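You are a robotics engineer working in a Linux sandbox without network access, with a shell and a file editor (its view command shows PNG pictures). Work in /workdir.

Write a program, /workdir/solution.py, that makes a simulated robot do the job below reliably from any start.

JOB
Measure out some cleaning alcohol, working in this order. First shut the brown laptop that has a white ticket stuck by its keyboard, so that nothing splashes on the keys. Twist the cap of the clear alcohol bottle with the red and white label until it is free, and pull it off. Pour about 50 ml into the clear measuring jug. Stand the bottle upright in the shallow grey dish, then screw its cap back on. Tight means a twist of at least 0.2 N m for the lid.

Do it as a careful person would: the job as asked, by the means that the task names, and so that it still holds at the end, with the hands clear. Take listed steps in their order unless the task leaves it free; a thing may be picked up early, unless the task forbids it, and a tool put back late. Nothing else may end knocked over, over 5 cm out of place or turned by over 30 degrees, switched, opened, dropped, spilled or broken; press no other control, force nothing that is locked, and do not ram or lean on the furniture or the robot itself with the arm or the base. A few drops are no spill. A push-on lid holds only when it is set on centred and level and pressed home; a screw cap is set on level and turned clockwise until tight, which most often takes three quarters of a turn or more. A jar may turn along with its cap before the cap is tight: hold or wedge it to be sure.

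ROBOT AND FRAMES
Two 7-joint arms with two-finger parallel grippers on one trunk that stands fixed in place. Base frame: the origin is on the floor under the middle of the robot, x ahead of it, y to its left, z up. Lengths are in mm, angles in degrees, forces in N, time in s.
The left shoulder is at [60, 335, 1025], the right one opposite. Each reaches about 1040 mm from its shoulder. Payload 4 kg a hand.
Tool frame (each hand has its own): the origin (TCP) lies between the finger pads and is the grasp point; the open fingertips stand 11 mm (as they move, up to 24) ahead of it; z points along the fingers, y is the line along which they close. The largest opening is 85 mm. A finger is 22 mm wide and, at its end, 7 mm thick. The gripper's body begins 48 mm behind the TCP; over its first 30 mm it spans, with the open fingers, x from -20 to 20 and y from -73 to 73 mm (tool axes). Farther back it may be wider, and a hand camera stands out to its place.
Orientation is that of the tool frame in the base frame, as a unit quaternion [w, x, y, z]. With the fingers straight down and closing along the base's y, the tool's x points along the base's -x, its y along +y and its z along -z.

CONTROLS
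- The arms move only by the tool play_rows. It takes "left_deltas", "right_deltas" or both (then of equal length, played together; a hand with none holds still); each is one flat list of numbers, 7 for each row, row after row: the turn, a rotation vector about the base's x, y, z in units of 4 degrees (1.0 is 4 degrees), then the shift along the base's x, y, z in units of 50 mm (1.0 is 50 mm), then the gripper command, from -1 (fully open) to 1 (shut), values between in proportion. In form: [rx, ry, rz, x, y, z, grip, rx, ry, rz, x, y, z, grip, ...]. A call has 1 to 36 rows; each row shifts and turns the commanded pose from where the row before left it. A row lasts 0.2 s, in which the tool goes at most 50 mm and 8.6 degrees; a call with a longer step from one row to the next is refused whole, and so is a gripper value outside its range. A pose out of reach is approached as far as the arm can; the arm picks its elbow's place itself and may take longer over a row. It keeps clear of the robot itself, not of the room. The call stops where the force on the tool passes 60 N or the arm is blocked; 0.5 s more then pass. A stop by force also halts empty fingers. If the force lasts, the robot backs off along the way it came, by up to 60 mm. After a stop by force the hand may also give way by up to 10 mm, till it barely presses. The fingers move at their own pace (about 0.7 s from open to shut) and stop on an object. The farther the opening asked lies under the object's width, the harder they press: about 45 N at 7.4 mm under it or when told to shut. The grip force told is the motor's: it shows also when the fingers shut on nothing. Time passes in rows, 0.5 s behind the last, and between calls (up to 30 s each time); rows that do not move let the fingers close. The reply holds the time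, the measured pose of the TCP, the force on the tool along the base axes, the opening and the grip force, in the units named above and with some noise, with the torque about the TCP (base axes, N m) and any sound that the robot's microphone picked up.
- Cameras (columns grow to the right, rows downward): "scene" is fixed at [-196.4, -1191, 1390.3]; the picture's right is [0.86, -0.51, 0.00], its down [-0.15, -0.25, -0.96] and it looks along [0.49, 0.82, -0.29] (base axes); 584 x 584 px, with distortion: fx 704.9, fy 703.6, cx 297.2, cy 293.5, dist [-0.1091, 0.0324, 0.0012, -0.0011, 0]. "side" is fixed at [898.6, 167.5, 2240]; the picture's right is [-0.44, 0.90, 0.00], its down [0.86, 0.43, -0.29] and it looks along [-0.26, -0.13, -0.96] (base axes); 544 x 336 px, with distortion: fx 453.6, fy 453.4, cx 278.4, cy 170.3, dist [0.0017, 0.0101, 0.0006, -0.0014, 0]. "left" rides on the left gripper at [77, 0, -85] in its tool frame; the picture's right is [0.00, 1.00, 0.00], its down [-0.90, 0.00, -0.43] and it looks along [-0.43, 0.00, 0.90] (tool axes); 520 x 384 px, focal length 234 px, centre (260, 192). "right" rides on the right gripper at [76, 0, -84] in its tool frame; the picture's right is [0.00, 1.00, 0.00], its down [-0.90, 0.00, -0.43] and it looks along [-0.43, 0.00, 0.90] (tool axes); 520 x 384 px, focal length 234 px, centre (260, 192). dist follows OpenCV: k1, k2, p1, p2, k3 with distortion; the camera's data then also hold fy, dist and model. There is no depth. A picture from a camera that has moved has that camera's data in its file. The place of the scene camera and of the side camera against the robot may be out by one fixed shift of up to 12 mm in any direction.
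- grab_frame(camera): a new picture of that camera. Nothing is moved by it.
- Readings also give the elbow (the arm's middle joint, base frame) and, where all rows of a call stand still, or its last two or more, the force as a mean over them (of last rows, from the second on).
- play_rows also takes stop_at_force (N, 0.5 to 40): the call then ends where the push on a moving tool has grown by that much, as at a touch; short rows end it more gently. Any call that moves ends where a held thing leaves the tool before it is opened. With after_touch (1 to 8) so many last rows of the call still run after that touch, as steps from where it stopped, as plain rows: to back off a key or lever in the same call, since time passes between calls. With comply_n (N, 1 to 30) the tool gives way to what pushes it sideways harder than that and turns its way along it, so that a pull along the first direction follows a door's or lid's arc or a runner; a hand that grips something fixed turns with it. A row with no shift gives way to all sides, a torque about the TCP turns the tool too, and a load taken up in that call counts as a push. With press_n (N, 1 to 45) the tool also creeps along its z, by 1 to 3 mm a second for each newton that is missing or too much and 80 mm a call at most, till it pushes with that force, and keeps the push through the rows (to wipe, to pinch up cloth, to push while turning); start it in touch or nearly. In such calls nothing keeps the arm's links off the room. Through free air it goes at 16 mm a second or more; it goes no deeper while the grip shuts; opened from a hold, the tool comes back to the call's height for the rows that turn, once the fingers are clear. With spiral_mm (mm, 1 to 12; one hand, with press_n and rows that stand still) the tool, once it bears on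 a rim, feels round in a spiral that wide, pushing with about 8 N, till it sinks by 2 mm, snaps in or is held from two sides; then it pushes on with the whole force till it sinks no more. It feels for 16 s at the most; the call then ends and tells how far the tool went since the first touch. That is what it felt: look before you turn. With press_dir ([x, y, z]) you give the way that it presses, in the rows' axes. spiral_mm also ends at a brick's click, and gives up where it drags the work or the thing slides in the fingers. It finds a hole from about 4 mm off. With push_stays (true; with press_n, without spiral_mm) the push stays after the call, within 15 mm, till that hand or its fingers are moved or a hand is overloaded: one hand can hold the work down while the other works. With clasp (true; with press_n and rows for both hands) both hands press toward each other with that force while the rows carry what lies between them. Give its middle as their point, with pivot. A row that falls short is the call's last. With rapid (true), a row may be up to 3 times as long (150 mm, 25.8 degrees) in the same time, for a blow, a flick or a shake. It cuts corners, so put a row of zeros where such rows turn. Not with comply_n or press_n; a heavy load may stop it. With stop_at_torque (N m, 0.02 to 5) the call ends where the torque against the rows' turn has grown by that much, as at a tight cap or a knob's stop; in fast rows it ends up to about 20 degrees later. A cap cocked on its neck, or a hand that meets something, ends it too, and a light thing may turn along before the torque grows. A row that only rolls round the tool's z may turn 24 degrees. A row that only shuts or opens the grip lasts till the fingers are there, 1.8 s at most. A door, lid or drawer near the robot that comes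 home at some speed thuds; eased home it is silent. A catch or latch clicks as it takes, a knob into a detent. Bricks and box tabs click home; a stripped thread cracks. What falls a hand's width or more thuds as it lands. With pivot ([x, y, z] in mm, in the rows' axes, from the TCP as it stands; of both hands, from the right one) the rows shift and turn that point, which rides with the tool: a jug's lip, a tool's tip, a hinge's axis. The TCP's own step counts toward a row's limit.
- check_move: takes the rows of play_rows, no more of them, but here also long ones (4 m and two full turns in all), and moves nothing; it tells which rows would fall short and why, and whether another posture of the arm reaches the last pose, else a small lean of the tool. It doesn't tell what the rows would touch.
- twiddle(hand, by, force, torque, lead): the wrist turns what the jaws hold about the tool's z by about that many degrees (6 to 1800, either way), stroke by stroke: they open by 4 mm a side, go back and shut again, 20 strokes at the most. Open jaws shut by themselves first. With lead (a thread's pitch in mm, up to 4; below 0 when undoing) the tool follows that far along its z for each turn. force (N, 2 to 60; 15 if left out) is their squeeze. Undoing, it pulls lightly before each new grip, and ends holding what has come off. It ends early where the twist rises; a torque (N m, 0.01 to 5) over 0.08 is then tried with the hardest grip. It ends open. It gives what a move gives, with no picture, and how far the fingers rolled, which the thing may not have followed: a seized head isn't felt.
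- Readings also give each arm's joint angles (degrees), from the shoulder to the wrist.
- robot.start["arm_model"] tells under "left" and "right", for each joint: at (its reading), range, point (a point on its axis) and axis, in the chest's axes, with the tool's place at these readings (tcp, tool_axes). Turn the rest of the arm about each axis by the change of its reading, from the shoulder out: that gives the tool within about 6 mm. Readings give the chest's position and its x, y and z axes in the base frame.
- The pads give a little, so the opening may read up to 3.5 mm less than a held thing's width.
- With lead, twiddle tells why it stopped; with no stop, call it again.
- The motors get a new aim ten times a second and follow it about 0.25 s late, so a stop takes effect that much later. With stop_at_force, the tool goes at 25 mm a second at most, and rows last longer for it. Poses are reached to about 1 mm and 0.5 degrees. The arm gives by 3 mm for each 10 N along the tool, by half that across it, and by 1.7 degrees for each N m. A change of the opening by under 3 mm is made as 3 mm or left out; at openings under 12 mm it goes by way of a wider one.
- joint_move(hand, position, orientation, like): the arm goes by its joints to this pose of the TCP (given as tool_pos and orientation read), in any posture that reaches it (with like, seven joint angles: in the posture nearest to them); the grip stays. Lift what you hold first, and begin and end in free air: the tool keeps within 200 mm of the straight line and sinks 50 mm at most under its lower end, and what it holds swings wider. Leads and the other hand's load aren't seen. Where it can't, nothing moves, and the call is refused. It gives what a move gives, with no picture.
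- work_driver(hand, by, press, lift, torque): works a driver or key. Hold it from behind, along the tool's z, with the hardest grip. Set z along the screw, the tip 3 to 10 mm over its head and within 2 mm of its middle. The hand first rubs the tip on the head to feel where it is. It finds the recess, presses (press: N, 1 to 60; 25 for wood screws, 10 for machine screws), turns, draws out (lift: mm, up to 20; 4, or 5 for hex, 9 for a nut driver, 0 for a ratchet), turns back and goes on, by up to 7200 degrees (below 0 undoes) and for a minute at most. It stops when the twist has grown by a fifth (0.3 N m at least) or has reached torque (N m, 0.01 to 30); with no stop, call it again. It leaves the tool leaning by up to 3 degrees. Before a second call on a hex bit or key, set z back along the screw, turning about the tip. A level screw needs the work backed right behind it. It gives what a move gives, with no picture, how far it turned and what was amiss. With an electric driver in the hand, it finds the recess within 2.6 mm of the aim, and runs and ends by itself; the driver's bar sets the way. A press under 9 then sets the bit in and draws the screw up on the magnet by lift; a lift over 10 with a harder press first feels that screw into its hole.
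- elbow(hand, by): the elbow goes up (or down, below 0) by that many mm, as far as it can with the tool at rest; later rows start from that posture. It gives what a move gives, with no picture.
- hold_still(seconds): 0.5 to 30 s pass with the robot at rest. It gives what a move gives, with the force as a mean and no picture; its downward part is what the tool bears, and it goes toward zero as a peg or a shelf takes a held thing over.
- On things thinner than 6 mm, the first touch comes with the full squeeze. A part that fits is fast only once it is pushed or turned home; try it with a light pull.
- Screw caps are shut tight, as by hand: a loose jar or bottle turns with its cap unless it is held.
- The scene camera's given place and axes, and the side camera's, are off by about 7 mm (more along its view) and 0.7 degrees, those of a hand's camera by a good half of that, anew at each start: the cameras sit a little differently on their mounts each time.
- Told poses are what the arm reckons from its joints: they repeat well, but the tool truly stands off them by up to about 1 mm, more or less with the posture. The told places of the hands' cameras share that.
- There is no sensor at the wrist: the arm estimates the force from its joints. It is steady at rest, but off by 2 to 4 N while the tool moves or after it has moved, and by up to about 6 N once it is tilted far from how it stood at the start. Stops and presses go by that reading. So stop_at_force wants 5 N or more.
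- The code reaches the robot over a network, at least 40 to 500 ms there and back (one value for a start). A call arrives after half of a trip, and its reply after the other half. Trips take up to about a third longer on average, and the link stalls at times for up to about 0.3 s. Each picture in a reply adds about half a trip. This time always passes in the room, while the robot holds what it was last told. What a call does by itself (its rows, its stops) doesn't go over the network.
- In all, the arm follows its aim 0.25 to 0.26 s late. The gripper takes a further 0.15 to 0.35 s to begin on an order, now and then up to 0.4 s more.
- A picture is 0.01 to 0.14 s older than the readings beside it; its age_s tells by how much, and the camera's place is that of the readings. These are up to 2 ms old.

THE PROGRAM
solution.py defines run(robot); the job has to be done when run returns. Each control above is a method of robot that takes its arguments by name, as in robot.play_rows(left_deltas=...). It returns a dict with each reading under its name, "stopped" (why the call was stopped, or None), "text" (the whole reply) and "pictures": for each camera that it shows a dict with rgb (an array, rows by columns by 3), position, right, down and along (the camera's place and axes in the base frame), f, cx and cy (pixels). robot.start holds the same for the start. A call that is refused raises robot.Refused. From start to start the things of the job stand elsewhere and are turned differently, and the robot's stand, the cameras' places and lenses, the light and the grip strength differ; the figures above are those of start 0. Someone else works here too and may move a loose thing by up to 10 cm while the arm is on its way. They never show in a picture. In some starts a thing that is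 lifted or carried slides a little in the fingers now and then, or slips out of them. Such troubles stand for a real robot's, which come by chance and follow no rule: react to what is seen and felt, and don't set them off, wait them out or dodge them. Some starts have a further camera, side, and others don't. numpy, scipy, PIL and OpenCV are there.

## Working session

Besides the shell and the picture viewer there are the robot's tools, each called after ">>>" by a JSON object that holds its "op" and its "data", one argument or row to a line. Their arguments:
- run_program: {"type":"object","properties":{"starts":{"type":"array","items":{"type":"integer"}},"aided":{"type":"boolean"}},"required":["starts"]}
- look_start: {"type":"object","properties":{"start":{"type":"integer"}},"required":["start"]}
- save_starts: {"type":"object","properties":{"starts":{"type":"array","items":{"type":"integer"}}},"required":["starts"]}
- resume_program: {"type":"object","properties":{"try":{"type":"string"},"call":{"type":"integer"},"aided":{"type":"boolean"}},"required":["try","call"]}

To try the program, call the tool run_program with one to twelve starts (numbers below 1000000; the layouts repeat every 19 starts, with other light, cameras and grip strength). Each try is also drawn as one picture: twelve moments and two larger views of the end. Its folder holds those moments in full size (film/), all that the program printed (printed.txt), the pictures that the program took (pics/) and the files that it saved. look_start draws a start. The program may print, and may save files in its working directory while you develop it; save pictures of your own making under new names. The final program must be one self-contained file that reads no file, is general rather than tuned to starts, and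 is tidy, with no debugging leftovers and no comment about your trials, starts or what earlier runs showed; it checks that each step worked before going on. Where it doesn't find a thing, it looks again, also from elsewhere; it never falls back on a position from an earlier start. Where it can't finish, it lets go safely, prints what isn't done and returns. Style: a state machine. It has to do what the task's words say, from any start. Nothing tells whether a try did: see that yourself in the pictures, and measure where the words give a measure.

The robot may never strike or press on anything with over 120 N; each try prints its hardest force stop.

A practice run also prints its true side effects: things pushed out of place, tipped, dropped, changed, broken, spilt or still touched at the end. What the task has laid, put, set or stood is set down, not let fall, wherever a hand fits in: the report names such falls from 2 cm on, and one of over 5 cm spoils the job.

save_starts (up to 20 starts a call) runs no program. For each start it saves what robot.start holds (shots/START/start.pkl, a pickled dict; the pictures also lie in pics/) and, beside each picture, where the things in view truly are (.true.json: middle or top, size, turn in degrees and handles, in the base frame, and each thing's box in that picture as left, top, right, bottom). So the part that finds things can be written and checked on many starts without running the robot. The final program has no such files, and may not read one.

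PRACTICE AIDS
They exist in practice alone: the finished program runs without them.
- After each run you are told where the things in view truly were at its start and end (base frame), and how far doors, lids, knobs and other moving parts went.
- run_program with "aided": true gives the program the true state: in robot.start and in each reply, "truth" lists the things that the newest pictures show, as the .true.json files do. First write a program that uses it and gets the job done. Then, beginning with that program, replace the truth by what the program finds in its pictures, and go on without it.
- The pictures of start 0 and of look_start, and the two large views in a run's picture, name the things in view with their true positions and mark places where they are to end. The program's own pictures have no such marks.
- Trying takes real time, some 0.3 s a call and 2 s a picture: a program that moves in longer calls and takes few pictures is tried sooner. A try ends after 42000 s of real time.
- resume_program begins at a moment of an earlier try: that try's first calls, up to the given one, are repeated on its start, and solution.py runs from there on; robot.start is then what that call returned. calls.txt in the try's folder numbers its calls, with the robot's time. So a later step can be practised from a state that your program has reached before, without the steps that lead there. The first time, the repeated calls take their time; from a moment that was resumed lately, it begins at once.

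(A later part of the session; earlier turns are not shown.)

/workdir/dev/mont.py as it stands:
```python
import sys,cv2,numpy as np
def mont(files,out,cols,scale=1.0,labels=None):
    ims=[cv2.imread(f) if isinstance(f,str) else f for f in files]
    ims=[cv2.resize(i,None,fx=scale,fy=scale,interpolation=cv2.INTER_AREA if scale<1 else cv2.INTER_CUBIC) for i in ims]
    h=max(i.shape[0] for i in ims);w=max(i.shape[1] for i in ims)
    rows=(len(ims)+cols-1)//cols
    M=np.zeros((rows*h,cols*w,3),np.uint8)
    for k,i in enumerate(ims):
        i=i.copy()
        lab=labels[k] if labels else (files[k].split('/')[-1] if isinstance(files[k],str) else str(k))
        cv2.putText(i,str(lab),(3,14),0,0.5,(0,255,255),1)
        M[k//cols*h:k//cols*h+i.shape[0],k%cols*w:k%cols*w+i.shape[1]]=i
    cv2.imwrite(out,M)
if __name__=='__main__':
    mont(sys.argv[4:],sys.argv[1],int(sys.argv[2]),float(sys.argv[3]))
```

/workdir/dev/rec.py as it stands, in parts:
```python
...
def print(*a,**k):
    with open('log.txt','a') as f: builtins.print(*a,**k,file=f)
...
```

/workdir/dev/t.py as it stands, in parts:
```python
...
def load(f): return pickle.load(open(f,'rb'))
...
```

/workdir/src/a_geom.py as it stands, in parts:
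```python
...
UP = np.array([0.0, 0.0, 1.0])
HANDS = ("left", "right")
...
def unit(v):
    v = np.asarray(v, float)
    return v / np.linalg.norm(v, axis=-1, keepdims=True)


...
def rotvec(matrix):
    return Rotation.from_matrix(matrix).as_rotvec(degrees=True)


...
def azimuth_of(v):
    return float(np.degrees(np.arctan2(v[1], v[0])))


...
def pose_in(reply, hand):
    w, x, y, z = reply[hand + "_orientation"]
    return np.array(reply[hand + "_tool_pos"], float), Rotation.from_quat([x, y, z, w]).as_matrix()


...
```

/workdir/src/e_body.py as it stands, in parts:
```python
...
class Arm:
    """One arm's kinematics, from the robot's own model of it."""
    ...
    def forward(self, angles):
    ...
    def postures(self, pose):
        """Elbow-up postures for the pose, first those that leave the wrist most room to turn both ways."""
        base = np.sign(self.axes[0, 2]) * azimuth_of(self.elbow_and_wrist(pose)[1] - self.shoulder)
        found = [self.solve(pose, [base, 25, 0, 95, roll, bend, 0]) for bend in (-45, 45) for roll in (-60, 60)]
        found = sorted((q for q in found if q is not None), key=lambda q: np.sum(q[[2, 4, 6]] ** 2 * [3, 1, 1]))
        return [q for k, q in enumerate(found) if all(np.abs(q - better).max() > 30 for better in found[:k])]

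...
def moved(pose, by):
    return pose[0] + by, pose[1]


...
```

```bash
cd /workdir; cat > dev/lg.sh <<'E'
#!/bin/bash
# compact log: states on one line, troubles in full
for d in "$@"; do echo "== $d"; grep -v '^  #\|stroke to\|: force$\|torque grew' runs/$d/log.txt | sed -E 's/ real [0-9]+ q .* low elbows \[([0-9]+), ([0-9]+)\]//; s/^> ([a-z_]+) t ([0-9]+)\.[0-9]/>\1 \2/' | cut -c1-${W:-200} | awk '/^>/{printf "%s ",$0; n=1; next}{if(n)print ""; n=0; print}' | uniq -c | sed 's/^ *1 //' | head -${N:-40}; echo; done
E
chmod +x dev/lg.sh; dev/lg.sh 022_start{165,172,158,159,166,168}
```

```text
== 022_start165
>survey 0 >shut_lid 39 >go_to_bottle 73 >take_bottle 88 >uncap 106 >put_cap_down 185 >go_to_jug 209 >pour 220 
   can pour True
>measure 230 
POUR full 71.9 from 55.4 tilt None to 54.44353127626285 held [-78.3   0.7  18.8] [0.978, -0.001, -0.21]
>go_to_dish 232 >stand_bottle 249 >fetch_cap 270 >set_cap 291 >tighten 333 
tighten: no cap is seen on the bottle
>recover 402 >tighten 416 >let_go 451 
Done: about 53 ml were poured.
>end 460 real 1392 

== 022_start172
>survey 0 >shut_lid 30 >go_to_bottle 63 >take_bottle 76 >uncap 91 >put_cap_down 158 >go_to_jug 178 >pour 193 
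   can pour True
>measure 200 
POUR full 91.9 from 75.4 tilt None to 74.83356297972183 held [-90.3  -0.1  24. ] [0.958, 0.001, -0.286]
>go_to_dish 202 >stand_bottle 217 >fetch_cap 234 >set_cap 252 >tighten 290 
tighten: no cap is seen on the bottle
>recover 354 >tighten 367 
tighten: no cap is seen on the bottle
>recover 385 >tighten 398 
tighten: no cap is seen on the bottle
>recover 416 >tighten 429 
tighten: no cap is seen on the bottle
>recover 447 >tighten 459 
tighten: no cap is seen on the bottle
>recover 480 >tighten 492 
tighten: no cap is seen on the bottle
>recover 510 >tighten 523 
tighten: no cap is seen on the bottle
>recover 541 >tighten 554 
tighten: the bottle is not seen in the hand
>recover 572 >tighten 584 >let_go 612 
Done: about 52 ml were poured.
>end 619 real 1864 

== 022_start158
>survey 0 >shut_lid 40 >go_to_bottle 74 >take_bottle 90 >uncap 108 >put_cap_down 187 >go_to_jug 204 >pour 223 
   can pour True
>measure 232 
POUR full 89.6 from 73.1 tilt None to 72.93783247572739 held [-78.3  -0.8  18.1] [0.979, 0.008, -0.206]
>go_to_dish 235 >stand_bottle 252 >fetch_cap 273 >set_cap 289 >tighten 331 >let_go 404 
Done: about 50 ml were poured.
>end 412 real 1203 

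== 022_start159
>survey 0 >shut_lid 36 >go_to_bottle 71 >take_bottle 90 >uncap 112 >put_cap_down 198 >go_to_jug 223 >pour 240 
   can pour True
>measure 252 
POUR full 72.2 from 55.7 tilt None to 54.771414662406336 held [-78.5   0.6  18.5] [0.979, -0.004, -0.205]
>go_to_dish 254 >stand_bottle 272 >fetch_cap 296 >set_cap 315 >tighten 362 >let_go 443 
Done: about 53 ml were poured.
>end 453 real 1328 

== 022_start166
>survey 0 >shut_lid 31 >go_to_bottle 61 
REFUSED joint_move it found no way there; nothing moved
   [check_move] left hand would fall short: row 11, 12, 13, 14 (row 11: joint 6, 7 at its end (1 is at the shoulder); short by 30.0 mm and 0.0 degrees; another posture of the arm reaches the last pose
>take_bottle 86 >uncap 100 >put_cap_down 177 >go_to_jug 199 >pour 216 
   can pour True
>measure 223 
POUR full 88.9 from 72.4 tilt None to 72.79108974578602 held [-78.7  -0.2  15.7] [0.981, -0.0, -0.192]
>go_to_dish 225 >stand_bottle 241 >fetch_cap 257 >set_cap 274 >tighten 308 >let_go 376 
Done: about 49 ml were poured.
>end 382 real 1144 

== 022_start168
>survey 0 >shut_lid 38 >go_to_bottle 69 >take_bottle 83 >uncap 99 >put_cap_down 169 
   [play_rows] heard: thud | stopped in row 5 (right hand): the held thing left the tool; the commanded pose is now the measured one
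put_cap_down: the right hand did not get to its place: stopped in row 5 (right hand): the held thing left the tool; the commanded pose is now the measured one
>recover 178 >go_to_jug 187 >pour 198 
   can pour True
>measure 206 
POUR full 76.8 from 60.3 tilt None to 60.34269275127616 held [-83.7  -0.3  20.3] [0.968, 0.001, -0.253]
>go_to_dish 208 >stand_bottle 222 >fetch_cap 239 >search_cap 248 >fetch_cap 257 
fetch_cap: there is no room to take the cap
>recover 257 >go_to_bottle 271 >take_bottle 274 >fetch_cap 288 
fetch_cap: there is no room to take the cap
>recover 288 >fetch_cap 292 
fetch_cap: there is no room to take the cap
>recover 292 >fetch_cap 296 
fetch_cap: there is no room to take the cap
>recover 296 >fetch_cap 299 
fetch_cap: there is no room to take the cap
>recover 299 >fetch_cap 303 
fetch_cap: there is no room to take the cap
>recover 303 >fetch_cap 306 
fetch_cap: there is no room to take the cap
>recover 306 >fetch_cap 309 
fetch_cap: there is no room to take the cap
>recover 309 >fetch_cap 313 
fetch_cap: there is no room to take the cap
>recover 313 >give_up 316 
Not done: screwing the cap back on
>end 320 real 893 
```

```bash
cd /workdir; N=22 dev/lg.sh 022_start{167,161}
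```

```text
== 022_start167
>survey 0 >shut_lid 31 >go_to_bottle 63 >take_bottle 76 >uncap 92 >put_cap_down 166 
   [play_rows] heard: thud | stopped in row 12 (right hand): the held thing left the tool; the commanded pose is now the measured one
put_cap_down: the right hand did not get to its place: stopped in row 12 (right hand): the held thing left the tool; the commanded pose is now the measured one
>recover 179 >go_to_jug 194 >pour 204 
   can pour True
>measure 212 
POUR full 77.0 from 60.5 tilt None to 61.163119923245446 held [-80.8  -0.4  18.6] [0.975, 0.001, -0.224]
>go_to_dish 214 >stand_bottle 229 >fetch_cap 247 >search_cap 258 >fetch_cap 268 >put_cap_down 287 >fetch_cap 308 >set_cap 323 
set_cap: the cap does not go over the neck
>recover 375 >go_to_bottle 387 >take_bottle 391 >set_cap 406 
set_cap: the cap does not go over the neck
>recover 457 >go_to_bottle 469 >take_bottle 473 >set_cap 489 
set_cap: the cap does not go over the neck
>recover 540 >go_to_bottle 552 >take_bottle 556 >set_cap 571 
set_cap: the cap does not go over the neck
>recover 625 >go_to_bottle 637 >take_bottle 641 >set_cap 656 
set_cap: the cap does not go over the neck
>recover 710 >go_to_bottle 723 >take_bottle 727 >set_cap 742 
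set_cap: the cap does not go over the neck
>recover 795 >go_to_bottle 807 >take_bottle 811 >set_cap 826 
set_cap: the cap does not go over the neck
>recover 881 >go_to_bottle 894 >take_bottle 897 >set_cap 913 

== 022_start161
>survey 0 >shut_lid 31 >go_to_bottle 63 
REFUSED joint_move it found no way there; nothing moved
>take_bottle 73 >uncap 88 >put_cap_down 157 >go_to_jug 180 
go_to_jug: the bottle is not seen in the hand
>recover 200 >go_to_jug 205 
go_to_jug: the bottle is not seen in the hand
>recover 210 >go_to_jug 216 
go_to_jug: the bottle is not seen in the hand
>recover 221 >go_to_jug 226 
go_to_jug: the bottle is not seen in the hand
>recover 231 >go_to_jug 237 
go_to_jug: the bottle is not seen in the hand
>recover 242 >go_to_jug 247 
go_to_jug: the bottle is not seen in the hand
>recover 252 >go_to_jug 258 
go_to_jug: the bottle is not seen in the hand
>recover 263 >go_to_jug 268 
go_to_jug: the bottle is not seen in the hand
>recover 273 >go_to_jug 278 
go_to_jug: the bottle is not seen in the hand
>recover 284 >go_to_jug 289 
go_to_jug: the bottle is not seen in the hand
```

```bash
cd /workdir; sed -n '/> go_to_bottle/,/> recover/p' runs/022_start161/log.txt | cut -c1-190 | head -48; echo; sed -n '/> set_cap/,$p' runs/022_start172/log.txt | cut -c1-170 | head -50
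```

```text
> go_to_bottle t 63.6 real 185 q [11, 25, -7, 78, 9, 62, -21] [-44, -20, 6, 125, -48, 61, 84] low elbows [1346, 1421]
REFUSED joint_move it found no way there; nothing moved
  #5 find_bottle  R[ 649.7 -239.9  761.8] lean 0.0 err [-0.3  0.1  1.8]
> take_bottle t 73.8 real 213 q [-18, 71, -74, 100, 26, -9, 45] [-44, -20, 6, 125, -48, 61, 84] low elbows [1169, 1421]
  #6 fit_standing  R[ 649.7 -239.9  760.8] lean 0.0 err [-0.3  0.1  0.8]
  #7 fit_standing  R[ 650.1 -239.8  760.6] lean 0.0 err [0.1 0.2 0.6]
  #8 fit_standing  R[ 650.4 -239.5  760.1] lean 0.0 err [0.4 0.5 0.1]
  #8 fit_with_mount  R[ 650.3 -239.6  760.2] lean 0.0 err [0.3 0.4 0.2]
  #9 fit_held  R[ 650.1 -239.   759.9] lean 0.5 err [ 0.3  0.2 -0.1] intool [-78.6   0.1  17. ]
  #9 cap_height  155.1 
  #9 liquid_level  63.4 
  #9 liquid_level  63.4 
> uncap t 88.7 real 254 q [0, 95, -73, 76, 40, -9, 49] [-44, -20, 6, 125, -48, 61, 84] low elbows [991, 1421]
  #10 fit_held  R[ 650.1 -239.   759.9] lean 0.5 err [ 0.3  0.2 -0.1] intool [-78.6   0.1  16.9]
  #10 cap_height  155.1 
  #11 fit_cap  R[ 649.4 -240.6  915. ] lean 0.0 m1.00 err [-0.6  0.4 -1. ] tilt 0 intool [-38.2   0.7  54.3]
   stroke to az 59 Tz -0.04 -0.12 F [-2.9, -2.4, -2.6] w 29.1 elbows 1001 1287 q [-45, 52, -64, 91, 18, 37, 50]
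  #12 fit_held  R[ 649.9 -239.9  760.1] lean 0.3 err [0.3 0.  0.1] intool [-78.3   0.3  17.7]
  #12 cap_height  156.2 
   stroke to az 59 Tz 0.03 0.02 F [-2.1, -4.1, -1.9] w 29.4 elbows 1001 1264 q [-46, 56, -70, 91, 29, 40, 41]
  #13 fit_held  R[ 649.6 -240.4  760.1] lean 0.4 err [-0.1  0.1  0.1] intool [-78.2   0.2  18.3]
  #13 cap_height  157.1 
   stroke to az 59 Tz 0.05 -0.11 F [-0.4, -2.8, 2.0] w 29.1 elbows 1005 1247 q [-47, 59, -75, 91, 37, 42, 35]
  #14 fit_held  R[ 649.8 -240.6  760.1] lean 0.3 err [-0.3 -0.1  0.1] intool [-78.2   0.1  18.9]
  #14 cap_height  158.2 
   stroke to az 58 Tz 0.09 -0.18 F [0.8, -1.6, -1.8] w 29.4 elbows 1001 1229 q [-48, 62, -79, 91, 42, 43, 30]
  #15 fit_held  R[ 649.8 -241.2  760.1] lean 0.4 err [-0.4  0.4  0.1] intool [-78.2   0.2  18.6]
  #15 cap_height  158.9 
  #16 fit_cap  R[ 648.5 -240.9  979.8] lean 0.2 m0.73 err [-0.4 -0.9 -0.2] tilt 2 intool [-12.3   0.5  22.4]
> put_cap_down t 157.6 real 472 q [0, 94, -72, 76, 39, -10, 48] [-48, 58, -84, 86, 39, 50, 30] low elbows [995, 1229]
   [play_rows] stopped in row 8 (right hand): force
  #17 fit_cap  R[ 505.  -240.4  760.3] lean 0.0 m1.00 err [-1.  -0.4  0.3] tilt 0 intool [-58.4  -0.3  75.5]
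> go_to_jug t 180.9 real 535 q [0, 94, -72, 76, 39, -10, 49] [38, 13, 3, 115, 51, 49, -103] low elbows [999, 1285]
  #18 find_shape jug P[ 541.5 -408.8] 325 err [0.7 0.3]
  #19 fit_held  None 
go_to_jug: the bottle is not seen in the hand
> recover t 200.3 real 585 q [27, 63, -40, 73, -2, -24, 37] [-51, -13, 8, 129, -44, 58, 94] low elbows [1000, 1430]

> set_cap t 252.6 real 685 q [27, 64, 0, 83, 27, -43, -15] [-18, 52, -11, 46, -19, 51, 46] low elbows [1206, 1192]
  #29 fit_standing  R[ 849.9 -217.9  763.1] lean 0.0 err [-0.1  1.1 -0.9]
  #30 fit_cap  R[ 824.  -260.7  943.7] lean 0.4 m0.67 err [-0.   0.3 -2.3] tilt 3 intool [-13.5   0.   24.7]
  #30 fit_neck  R[ 849.2 -218.7  763.8] lean 0.0 err [-0.8  0.3 -0.2]
  #31 fit_cap  R[ 848.5 -219.4  940. ] lean 5.3 m0.94 err [ 0.9  1.2 -1.1] tilt 6 intool [-13.1   0.2  22.9]
  #32 fit_cap  R[ 850.3 -218.9  935.6] lean 0.4 m0.88 err [ 0.3  1.2 -1.4] tilt 1 intool [-13.3   0.2  22.6]
  #33 fit_cap  R[ 849.8 -217.   921. ] lean 0.8 m0.53 err [ 0.8  0.9 -2. ] tilt 1 intool [-13.5   0.2  22.9]
  #34 fit_held  R[ 850.3 -218.3  762.9] lean 0.3 err [ 0.7  1.4 -1.1] intool [-78.2   0.   16.6]
> tighten t 290.1 real 803 q [29, 80, -2, 46, 33, -28, -24] [-10, 59, -11, 36, -34, 67, 72] low elbows [1095, 1225]
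  #35 fit_held  R[ 850.3 -218.3  762.9] lean 0.3 err [ 0.7  1.4 -1.1] intool [-78.2  -0.   16.6]
  #35 cap_height  158.1 
  #36 fit_cap  R[ 849.7 -219.8  921.2] lean 0.0 m1.00 err [-0.3  0.2 -0.8] tilt 0 intool [-38.    0.9  52.7]
   stroke to az -6 Tz 0.05 0.08 F [1.0, -0.5, 0.2] w 28.8 elbows 1096 1285 q [30, 51, 37, 66, -28, 31, -2]
  #37 fit_held  R[ 850.4 -217.9  762.8] lean 0.4 err [ 0.7  1.7 -1.2] intool [-78.2   0.   16.5]
  #37 cap_height  157.3 
   stroke to az -7 Tz 0.13 0.13 F [-3.3, -0.5, 2.4] w 29.6 elbows 1096 1286 q [30, 51, 37, 67, -28, 31, -2]
  #38 fit_held  R[ 850.2 -218.4  762.8] lean 0.4 err [ 0.7  1.3 -1.2] intool [-78.3  -0.1  16.6]
  #38 cap_height  156.7 
   stroke to az -7 Tz 0.01 0.02 F [-2.4, -0.5, 0.7] w 29.2 elbows 1094 1286 q [30, 51, 36, 66, -27, 31, -2]
  #39 fit_held  R[ 850.2 -218.4  762.9] lean 0.3 err [ 0.3  1.1 -1.1] intool [-78.2  -0.   16.4]
  #39 cap_height  155.9 
   stroke to az -6 Tz 0.28 -0.07 F [-2.9, -1.0, 0.7] w 29.6 elbows 1095 1286 q [29, 51, 35, 66, -27, 31, -2]
  #40 fit_held  R[ 850.4 -217.8  762.9] lean 0.3 err [ 0.5  1.8 -1.1] intool [-78.2  -0.1  16.5]
  #40 cap_height  155.2 
   [play_rows] stopped in row 5 (right hand): the torque grew by the amount asked; the commanded pose is now the measured one
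   stroke to az 43 Tz -0.22 0.29 F [-1.6, 0.3, 2.4] w 29.2 elbows 1094 1270 q [-6, 54, -8, 53, -30, 48, 61]
  #41 fit_held  R[ 849.7 -218.2  763. ] lean 0.3 err [ 0.8  1.4 -1. ] intool [-78.2  -0.1  16.6]
  #41 cap_height  None 
tighten: no cap is seen on the bottle
> recover t 354.9 real 1055 q [28, 80, -3, 46, 36, -28, -26] [-6, 54, -8, 53, -30, 47, 62] low elbows [1094, 1215]
> tighten t 367.3 real 1095 q [28, 81, -3, 46, 36, -28, -26] [-45, -20, 5, 125, -48, 60, 84] low elbows [1094, 1270]
  #42 fit_held  R[ 849.5 -218.3  763.1] lean 0.3 err [ 0.6  1.3 -0.9] intool [-78.2   0.   16.6]
  #42 cap_height  155.1 
  #43 fit_cap  R[ 848.3 -220.   918.2] lean 0.0 m1.00 err [-0.7 -0.  -1.8] tilt 0 intool [-40.    0.5  52.8]
   [play_rows] stopped in row 3 (right hand): the torque grew by the amount asked; the commanded pose is now the measured one
   stroke to az 51 Tz -0.34 0.12 F [-1.6, 0.3, 0.4] w 29.2 elbows 1093 1243 q [-11, 59, -20, 46, -18, 54, 63]
  #44 fit_held  R[ 848.2 -218.5  762.7] lean 0.3 err [ 0.5  1.1 -1.3] intool [-78.2  -0.   16.5]
  #44 cap_height  None 
tighten: no cap is seen on the bottle
> recover t 385.8 real 1164 q [28, 81, -4, 46, 40, -28, -28] [-11, 59, -20, 46, -18, 54, 63] low elbows [1093, 1212]
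> tighten t 398.5 real 1205 q [28, 81, -4, 46, 40, -28, -28] [-44, -20, 6, 126, -48, 60, 85] low elbows [1092, 1243]
  #45 fit_held  R[ 848.4 -218.6  762.7] lean 0.3 err [ 0.6  1.  -1.3] intool [-78.2  -0.   16.7]
  #45 cap_height  155.1 
  #46 fit_cap  R[ 847.3 -220.   918.1] lean 0.0 m1.00 err [-0.7 -0.  -1.9] tilt 0 intool [-40.2  -1.4  52.4]
   [play_rows] stopped in row 3 (right hand): the torque grew by the amount asked; the commanded pose is now the measured one
   stroke to az 56 Tz -0.59 0.35 F [0.7, 0.6, 0.6] w 29.6 elbows 1092 1226 q [-12, 62, -22, 40, -17, 60, 66]
  #47 fit_held  R[ 847.4 -218.4  763. ] lean 0.2 err [ 0.5  1.4 -1. ] intool [-78.2   0.4  16.6]
  #47 cap_height  None 
tighten: no cap is seen on the bottle
> recover t 416.6 real 1271 q [27, 81, -5, 45, 43, -29, -30] [-11, 62, -22, 39, -17, 61, 66] low elbows [1090, 1213]
```

View /workdir/runs/022_start161/film.png

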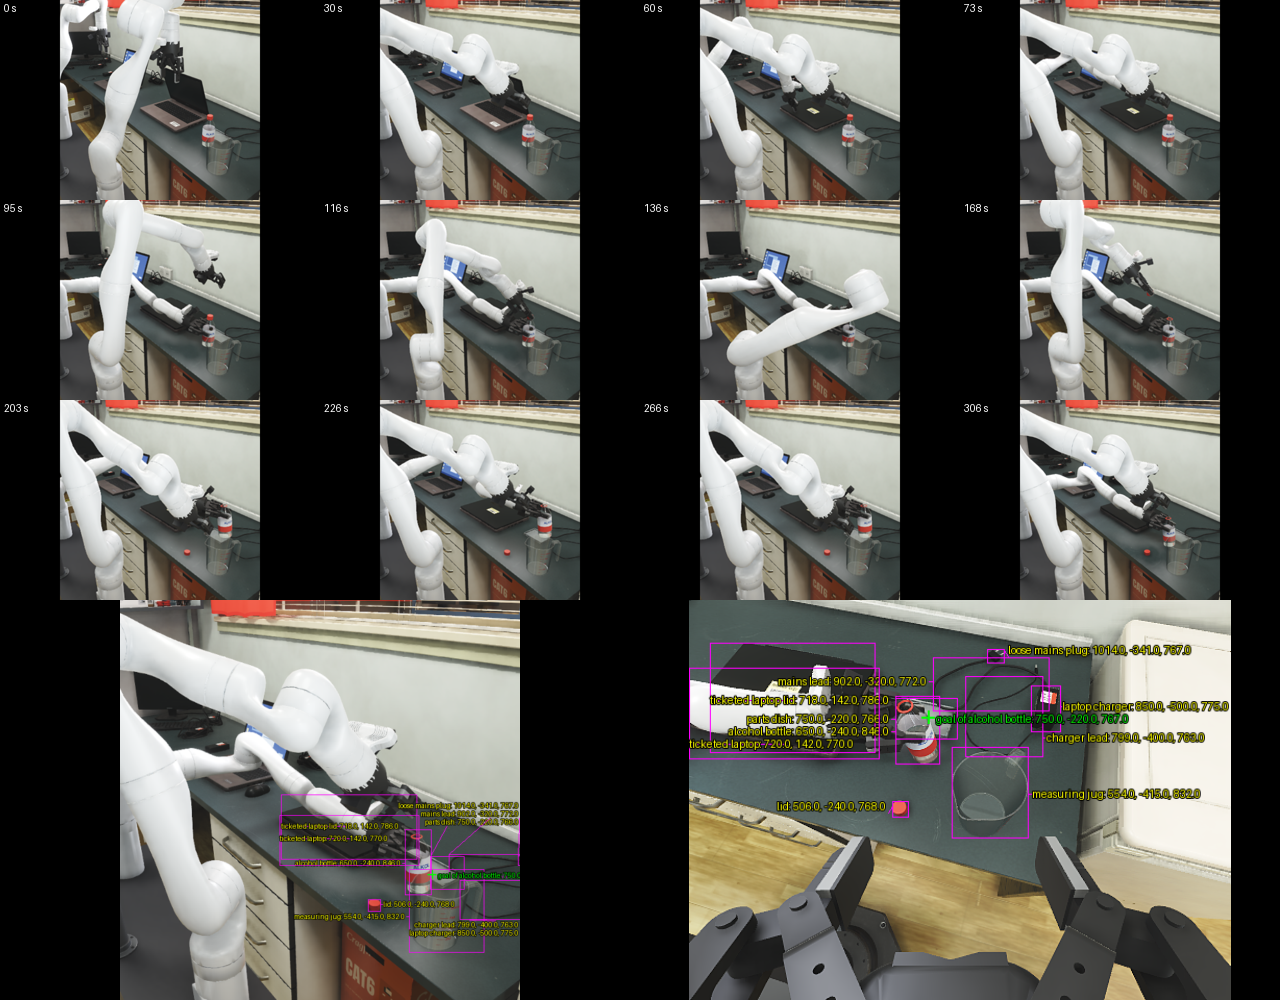

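```bash
cd /workdir; cat > /tmp/v1.py <<'E'
exec(open('/workdir/dev/t.py').read())
ims=[]
for d,n in (('022_start161','015'),('022_start161','019'),('022_start172','040'),('022_start172','041'),('022_start172','044'),('022_start172','042')):
    f=glob.glob(f'runs/{d}/{n}_*.pkl')[0]; x=load(f); ims.append(x['pic']['rgb'][...,::-1].copy())
    print(d,n,x['truth']['alcohol bottle'],x['last']['left_grip_width'],x['last']['left_tool_pos'],x['last']['left_orientation'])
mont(ims,'view/m.png',3,1)
E
python3 /tmp/v1.py | cut -c1-330
```

```text
022_start161 015 {'name': 'alcohol bottle', 'centre': [650.0, -241.0, 844.0], 'size': [64.0, 64.0, 168.0], 'yaw': -25.0, 'tilt': 1, 'foot_top_z': [760.0, 929.0]} 59.2 [649.5, -239.9, 840.5] [0.358, 0.639, -0.446, 0.513]
022_start161 019 {'name': 'alcohol bottle', 'centre': [629.0, -348.0, 960.0], 'size': [64.0, 64.0, 168.0], 'yaw': -11.0, 'tilt': 9, 'foot_top_z': [871.0, 1050.0]} 58.9 [631.2, -349.7, 995.1] [0.297, 0.687, -0.371, 0.549]
022_start172 040 {'name': 'alcohol bottle', 'centre': [850.0, -220.0, 848.0], 'size': [64.0, 64.0, 168.0], 'yaw': 119.0, 'tilt': 0, 'foot_top_z': [764.0, 932.0]} 59.2 [850.4, -218.0, 842.8] [0.24, 0.718, -0.297, 0.582]
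022_start172 041 {'name': 'alcohol bottle', 'centre': [849.0, -220.0, 848.0], 'size': [64.0, 64.0, 168.0], 'yaw': 118.0, 'tilt': 0, 'foot_top_z': [764.0, 932.0]} 59.2 [849.6, -218.4, 842.9] [0.246, 0.715, -0.305, 0.579]
022_start172 044 {'name': 'alcohol bottle', 'centre': [848.0, -220.0, 848.0], 'size': [64.0, 64.0, 168.0], 'yaw': 117.0, 'tilt': 0, 'foot_top_z': [764.0, 932.0]} 59.2 [848.3, -218.6, 842.7] [0.253, 0.712, -0.312, 0.576]
022_start172 042 {'name': 'alcohol bottle', 'centre': [849.0, -220.0, 848.0], 'size': [64.0, 64.0, 168.0], 'yaw': 118.0, 'tilt': 0, 'foot_top_z': [764.0, 932.0]} 59.2 [849.5, -218.4, 843.0] [0.246, 0.715, -0.304, 0.579]
```

View /workdir/view/m.png

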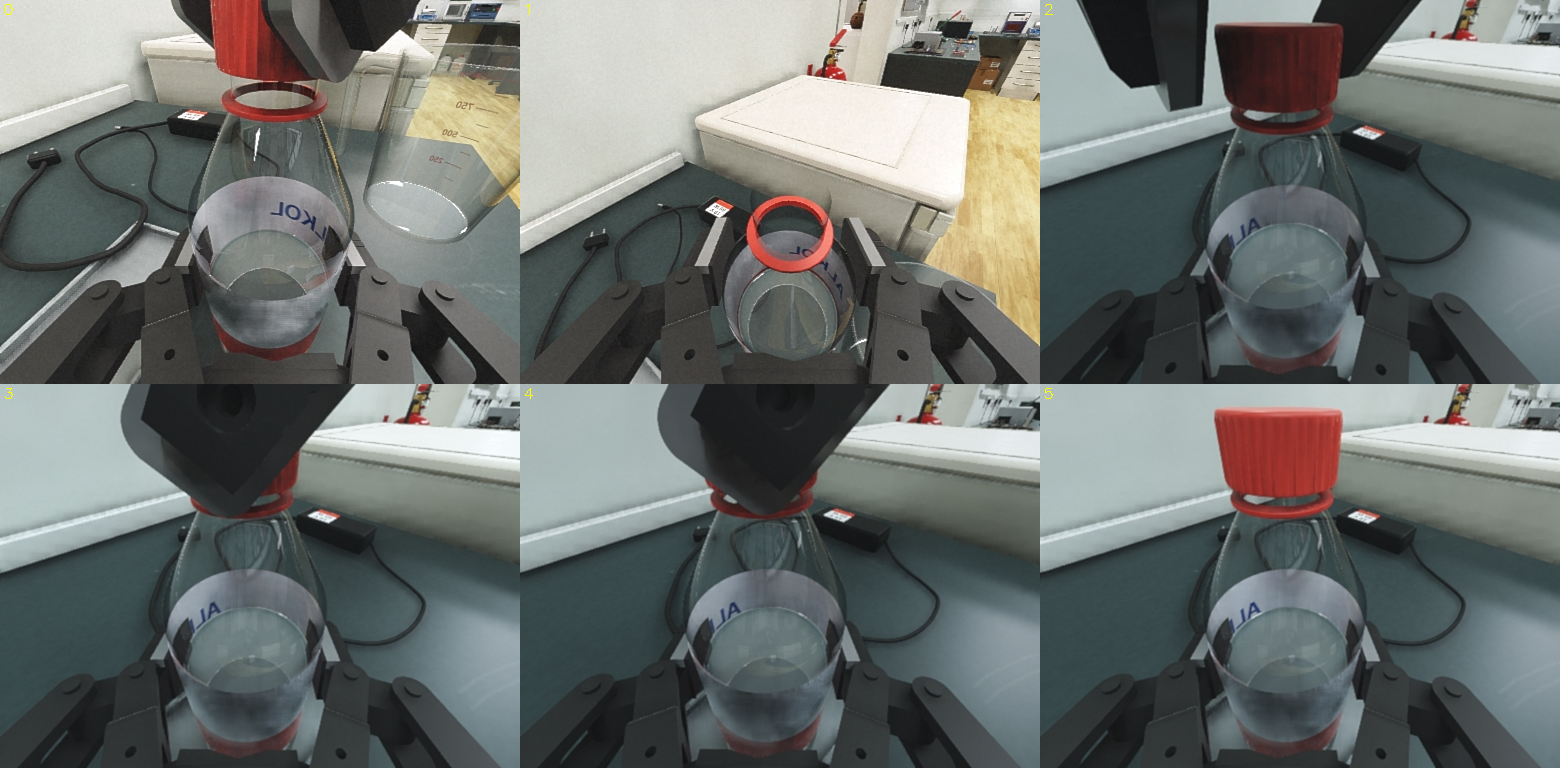

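```bash
cd /workdir; cat > dev/slides.py <<'E'
import re,glob,sys,numpy as np
for f in sorted(glob.glob('/workdir/runs/%s*/log.txt'%(sys.argv[1] if len(sys.argv)>1 else '0[12]'))):
    prev=None; st=''; out=[]
    for l in open(f):
        if l.startswith('>'): st=l.split()[1]
        m=re.search(r'fit_held.*lean ([\d.]+).*intool \[(.*)\]',l)
        if m:
            v=np.array(m[2].split(),float)
            if prev is not None and abs(v[0]-prev[0])>1.5 and st not in('take_bottle','set_cap'): out.append('%s %.0f/%.0f'%(st,prev[0]-v[0],float(m[1])))
            prev=v
        if 'left the tool' in l and '[' in l: out.append(st+' SLIP')
    if prev is not None: print(f.split('/')[-2],out)
E
python3 dev/slides.py; sed -n '/> put_cap_down/,/> set_cap/p' runs/022_start167/log.txt | grep -v 'fit_held\|fit_standing' | cut -c1-170 | head -40;  sed -n '/> fetch_cap/,/> recover/p' runs/022_start168/log.txt | cut -c1-170 | head -9
```

```text
013_start124 []
013_start125 ['uncap 2/2', 'go_to_dish -2/0']
013_start126 []
013_start127 []
017_start141 []
017_start143 []
017_start145 []
017_start150 []
020_start146 []
020_start148 []
020_start153 ['measure 4/3']
020_start160 ['measure 5/3', 'measure 2/3', 'go_to_dish 2/1', 'stand_bottle 5/2']
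022_start158 []
022_start159 []
022_start161 []
022_start165 []
022_start166 ['stand_bottle 3/3']
022_start167 ['put_cap_down SLIP', 'measure 2/1']
022_start168 ['put_cap_down SLIP', 'go_to_jug 5/3']
022_start172 ['go_to_jug 11/4']
> put_cap_down t 166.1 real 453 q [35, 66, -5, 95, 37, -59, -8] [-62, 59, -96, 105, 46, 49, 20] low elbows [1197, 1227]
   [play_rows] heard: thud | stopped in row 12 (right hand): the held thing left the tool; the commanded pose is now the measured one
put_cap_down: the right hand did not get to its place: stopped in row 12 (right hand): the held thing left the tool; the commanded pose is now the measured one
> recover t 179.2 real 496 q [35, 66, -5, 95, 37, -59, -8] [24, 61, 11, 51, 20, 36, -47] low elbows [1199, 1229]
> go_to_jug t 194.1 real 532 q [35, 66, -5, 95, 37, -59, -8] [-44, -20, 6, 125, -48, 60, 85] low elbows [1199, 1229]
  #17 find_shape jug P[ 563.9 -450.1] 348 err [-1.1  2.9]
> pour t 204.0 real 559 q [45, 62, -4, 61, 26, -22, -18] [-47, -10, 10, 126, -44, 53, 89] low elbows [1199, 1439]
  #19 still_there jug True 
   can pour True
> measure t 212.2 real 581 q [46, 62, -2, 61, 24, -22, -18] [-47, -10, 10, 126, -44, 53, 89] low elbows [1209, 1439]
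  #20 liquid_level  61.2 
POUR full 77.0 from 60.5 tilt None to 61.163119923245446 held [-80.8  -0.4  18.6] [0.975, 0.001, -0.224]
> go_to_dish t 214.4 real 588 q [46, 62, -2, 61, 24, -22, -18] [-47, -10, 10, 126, -44, 53, 89] low elbows [1226, 1439]
  #22 find_shape dish P[ 695.5 -217.4] 90 err [-4.5  2.6]
> stand_bottle t 229.4 real 631 q [10, 60, -10, 93, 66, -56, -22] [-28, 6, -11, 112, -44, 43, 78] low elbows [1239, 1435]
  #24 still_there dish True 
   [play_rows] stopped in row 12 (left hand): force
> fetch_cap t 247.7 real 693 q [9, 65, -11, 91, 66, -56, -18] [-28, 6, -11, 112, -44, 43, 78] low elbows [1158, 1442]
  #27 fit_cap  R[ 877.5 -154.7  759.7] lean 0.0 m0.00 err [-45.5   9.3  -0.3] tilt 180 intool [-71.9   0.1  63.1]
> search_cap t 258.2 real 718 q [9, 65, -11, 91, 66, -56, -18] [-10, 71, -17, 46, -47, 47, 94] low elbows [1201, 1164]
  #28 find_cap  R[ 920.  -160.5  759.8] lean 0.0 err [-3.   3.5 -0.2] tilt 180 intool [-18.6  28.7 375.6]
> fetch_cap t 268.1 real 739 q [9, 65, -11, 91, 66, -56, -18] [-17, 29, -19, 81, -21, 40, 49] low elbows [1201, 1229]
  #29 fit_cap  R[ 922.1 -164.7  760.5] lean 0.0 m1.00 err [-0.9 -0.7  0.5] tilt 180 intool [-72.7   4.1  62. ]
> put_cap_down t 287.7 real 789 q [9, 65, -11, 91, 66, -56, -18] [-8, 60, -24, 44, -26, 39, 60] low elbows [1201, 1108]
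   [play_rows] stopped in row 8 (right hand): force
  #30 fit_cap  R[ 557.6 -154.5  760.3] lean 0.0 m1.00 err [-0.4 -0.5  0.3] tilt 180 intool [-72.6  -0.2  63.1]
> fetch_cap t 308.4 real 850 q [9, 65, -11, 91, 66, -55, -18] [-1, 20, 8, 120, -86, 49, 129] low elbows [1201, 1252]
  #31 fit_cap  R[ 557.  -153.5  760.7] lean 0.0 m1.00 err [-1.   0.5  0.7] tilt 180 intool [-58.2  -1.   78.6]
> set_cap t 323.6 real 889 q [9, 65, -12, 91, 66, -55, -18] [30, 12, 23, 117, -57, 25, 73] low elbows [1201, 1325]
> put_cap_down t 1080.8 real 2936 q [15, 75, -22, 68, 69, -41, -24] [-45, -20, 6, 125, -48, 61, 84] low elbows [1135, 1420]
   [play_rows] stopped in row 9 (right hand): force
  #151 fit_cap  R[ 515.7 -155.1  759.7] lean 0.0 m1.00 err [-2.3 -0.1 -0.3] tilt 180 intool [-47.9  -0.8  84.7]
> fetch_cap t 1100.2 real 2993 q [15, 75, -22, 68, 69, -41, -24] [11, 13, -6, 105, -11, 38, 27] low elbows [1135, 1354]
  #152 fit_cap  R[ 516.3 -155.6  760.2] lean 0.0 m1.00 err [-1.7 -0.6  0.2] tilt 180 intool [-58.5  -0.1  78.5]
> set_cap t 1114.7 real 3038 q [15, 75, -22, 68, 69, -41, -24] [-19, 13, -26, 116, -46, 31, 82] low elbows [1135, 1208]
> fetch_cap t 239.8 real 674 q [-18, 67, -29, 94, 92, -46, -20] [-8, 11, -7, 106, -42, 41, 73] low elbows [1161, 1438]
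  #27 fit_cap  R[500.    8.6 759.9] lean 0.0 m0.00 err [-143.    11.6  -14.1] tilt 26 intool [-58.5  -0.1  79.2]
> search_cap t 248.3 real 691 q [-18, 67, -29, 94, 92, -46, -20] [-1, 41, -43, 121, -36, -15, 66] low elbows [1188, 1343]
  #28 find_cap  R[628.6  35.9 760. ] lean 0.0 err [-14.4  38.9 -14. ] tilt 26 intool [ 25.   96.8 412. ]
> fetch_cap t 257.9 real 713 q [-18, 67, -29, 94, 92, -46, -20] [3, -5, 3, 123, -46, 50, 87] low elbows [1189, 1430]
fetch_cap: there is no room to take the cap
> recover t 257.9 real 713 q [-18, 67, -29, 94, 92, -46, -20] [3, -5, 3, 123, -46, 50, 87] low elbows [9999, 9999]
> fetch_cap t 288.5 real 783 q [-6, 74, -32, 81, 85, -42, -22] [-45, -20, 6, 125, -48, 61, 85] low elbows [1142, 1421]
fetch_cap: there is no room to take the cap
```

```bash
cd /workdir; cat > /tmp/v1.py <<'E'
exec(open('/workdir/dev/t.py').read())
ims=[]
for d in ('022_start167','022_start168'):
  for f in sorted(glob.glob(f'runs/{d}/*_right.pkl')):
    if not any(k in f for k in('fetch','search','put_cap')): continue
    x=load(f); ims.append(x['pic']['rgb'][...,::-1].copy())
    print(len(ims)-1,f,x['truth'].get('lid'),x['last']['right_tool_pos'])
mont(ims[:9],'view/m.png',3,1)
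E
python3 /tmp/v1.py | cut -c1-330
```

```text
0 runs/022_start167/027_fetch_cap_right.pkl {'name': 'lid', 'centre': [923.0, -164.0, 768.0], 'size': [30.0, 30.0, 16.0], 'yaw': 18.0, 'tilt': 180, 'foot_top_z': [760.0, 776.0]} [871.7, -163.6, 854.8]
1 runs/022_start167/028_search_cap_right.pkl {'name': 'lid', 'centre': [923.0, -164.0, 768.0], 'size': [30.0, 30.0, 16.0], 'yaw': 18.0, 'tilt': 180, 'foot_top_z': [760.0, 776.0]} [715.6, -263.5, 1059.6]
2 runs/022_start167/029_fetch_cap_right.pkl {'name': 'lid', 'centre': [923.0, -164.0, 768.0], 'size': [30.0, 30.0, 16.0], 'yaw': 18.0, 'tilt': 180, 'foot_top_z': [760.0, 776.0]} [912.2, -167.5, 855.6]
3 runs/022_start167/030_put_cap_down_right.pkl {'name': 'lid', 'centre': [558.0, -154.0, 768.0], 'size': [30.0, 30.0, 16.0], 'yaw': 31.0, 'tilt': 180, 'foot_top_z': [760.0, 776.0]} [551.7, -163.0, 855.9]
4 runs/022_start167/031_fetch_cap_right.pkl {'name': 'lid', 'centre': [558.0, -154.0, 768.0], 'size': [30.0, 30.0, 16.0], 'yaw': 31.0, 'tilt': 180, 'foot_top_z': [760.0, 776.0]} [552.8, -157.6, 858.3]
5 runs/022_start167/151_put_cap_down_right.pkl {'name': 'lid', 'centre': [518.0, -155.0, 768.0], 'size': [30.0, 30.0, 16.0], 'yaw': 36.0, 'tilt': 180, 'foot_top_z': [760.0, 776.0]} [522.5, -151.2, 856.8]
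6 runs/022_start167/152_fetch_cap_right.pkl {'name': 'lid', 'centre': [518.0, -155.0, 768.0], 'size': [30.0, 30.0, 16.0], 'yaw': 36.0, 'tilt': 180, 'foot_top_z': [760.0, 776.0]} [512.5, -159.9, 857.9]
7 runs/022_start168/027_fetch_cap_right.pkl {'name': 'lid', 'centre': [643.0, -3.0, 782.0], 'size': [30.0, 30.0, 16.0], 'yaw': -173.0, 'tilt': 26, 'foot_top_z': [766.0, 797.0]} [496.6, 3.1, 858.1]
8 runs/022_start168/028_search_cap_right.pkl {'name': 'lid', 'centre': [643.0, -3.0, 782.0], 'size': [30.0, 30.0, 16.0], 'yaw': -173.0, 'tilt': 26, 'foot_top_z': [766.0, 797.0]} [401.1, -159.9, 1059.5]
```

View /workdir/view/m.png

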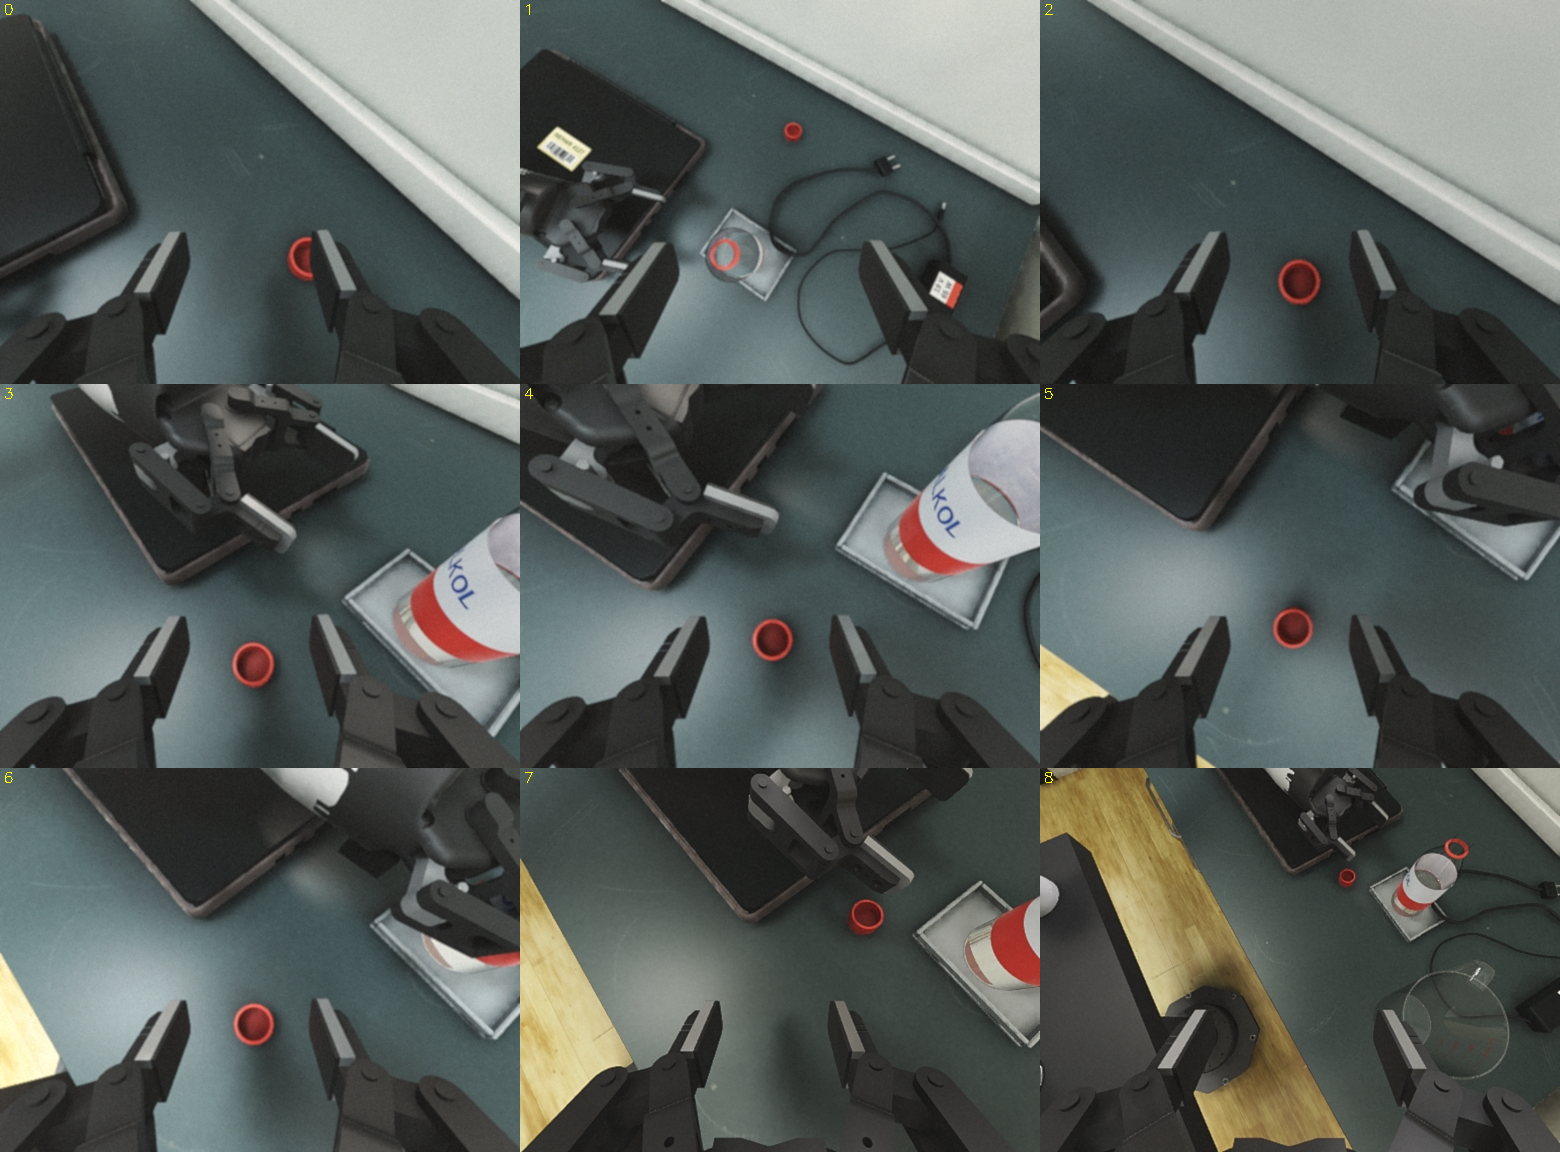

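```bash
cd /workdir; cat > /tmp/r2.py <<'E'
exec(open('/workdir/dev/t.py').read())
import re
for s in (165,167,172,158,159,161,166,168):
    d=f'runs/022_start{s}'; st=load(d+'/start.pkl'); chest=np.array(st['chest position'])
    A={h:Arm(st['arm_model'][h],chest) for h in HANDS}; L=A['left']
    x=load(glob.glob(d+'/004_*.pkl')[0])['last']; y=load(glob.glob(d+'/005_*.pkl')[0])['last']
    p0=pose_in(x,'left'); p0=moved(p0,(1100-p0[0][2])*UP); q0=np.array(x['left_joint angles'])
    for _ in range(30):
        tcp,tool,pts,ax=L.forward(q0); miss=np.append(p0[0]-tcp,200*np.radians(rotvec(p0[1]@tool.T))); J=np.hstack([np.cross(ax,tcp-pts),200*ax]).T; q0=q0+np.degrees(np.linalg.pinv(J)@miss)
    p1=pose_in(y,'left'); p1=moved(p1,(1100-p1[0][2])*UP)
    print(s,'REF' if 'REFUSED' in open(d+'/log.txt').read() else '',p0[0].round(),p1[0].round(),int(azimuth_of(p1[1][:,2])),'q0',q0.round().astype(int),'got',np.round(y['left_joint angles']).astype(int))
    for q in L.postures(p1):
        P=np.array([L.forward(q0+t*(q-q0))[0] for t in np.linspace(0,1,21)]); u=unit(P[-1]-P[0]); off=np.linalg.norm(np.cross(P-P[0],u),axis=1).max()
        print('     ',q.round().astype(int),'dip %.0f off %.0f'%(1100-P[:,2].min(),off))
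E
python3 /tmp/r2.py; grep -A3 REFUSED runs/022_start166/log.txt | cut -c1-330
```

```text
165  [ 713.  248. 1100.] [ 535.    7. 1100.] -69 q0 [  8  38  -1  45   4  80 -10] got [  4  36  -2 120  71 -68 -22]
      [  6  24   0 116  78 -64 -39] dip 4 off 116
      [   5   24   -1  116 -102   64  141] dip 53 off 53
167  [ 558.  205. 1100.] [ 500. -132. 1100.] -69 q0 [ 12  16  -8  80   9  68 -23] got [ 25  37  -4 119  48 -60 -16]
      [ 26  25  -2 115  57 -51 -32] dip 14 off 152
      [ -7  35 -49 114  48 -31  -9] dip 73 off 133
      [  31   25    4  115 -123   53  146] dip 48 off 93
172  [ 715.  204. 1100.] [ 641.  -62. 1100.] -70 q0 [ 11  40  -5  41   8  83 -15] got [ 11  45  -2  97  72 -60 -36]
      [ 13  36   1  93  78 -58 -51] dip 2 off 186
      [-25  63 -78  92 -21   9  86] dip 125 off 129
      [  11   36   -2   93 -101   57  130] dip 49 off 62
158  [ 660.  348. 1100.] [ 498.   78. 1100.] -70 q0 [ 10  29  23  61 -13  76   9] got [ -7  35  -1 127  80 -74 -18]
      [ -6  21   0 123  86 -72 -37] dip 10 off 108
      [ -7  21  -2 123 -94  72 143] dip 56 off 56
159  [ 662.  303. 1100.] [ 685.   74. 1100.] -85 q0 [ 9 29 11 60 -5 75 -1] got [ -2  56   4  71  97 -85 -54]
      [ -2  49   6  67  97 -87 -65] dip 0 off 312
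      [-11  50 -13  66 -71  78 114] dip 65 off 70
161 REF [ 610.  200. 1100.] [ 602. -117. 1100.] -70 q0 [ 11  24  -7  68   9  73 -20] got [-18  71 -74 100  26  -9  45]
      [ 20  34   0  98  70 -53 -46] dip 5 off 185
      [-19  62 -79  97  14  -2  48] dip 142 off 143
      [  20   34    0   98 -110   53  134] dip 47 off 91
166 REF [ 511.  201. 1100.] [ 380.    6. 1100.] -80 q0 [ 10  11 -12  86  10  68 -25] got [  5  32  -1 140  77 -75  -8]
      [  5  14   0 134  84 -72 -32] dip 14 off 142
      [  5  14   0 134 -97  72 148] dip 72 off 97
168  [ 564.  349. 1100.] [ 417.  273. 1100.] -70 q0 [ 22  16  33  82 -11  69  11] got [-41  34   1 126 114 -87 -18]
      [-41  21   1 122 115 -93 -33] dip 21 off 168
      [-46  22  -5 122 -65  91 146] dip 85 off 86
REFUSED joint_move it found no way there; nothing moved
   [check_move] left hand would fall short: row 11, 12, 13, 14 (row 11: joint 6, 7 at its end (1 is at the shoulder); short by 30.0 mm and 0.0 degrees; another posture of the arm reaches the last pose)
  #5 find_bottle  R[ 406.7 -120.1  759.6] lean 0.0 err [ 0.7 -0.1 -0.4]
> take_bottle t 86.3 real 237 q [5, 32, -1, 140, 77, -75, -8] [-44, -20, 6, 125, -48, 60, 85] low elbows [1381, 1421]
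```

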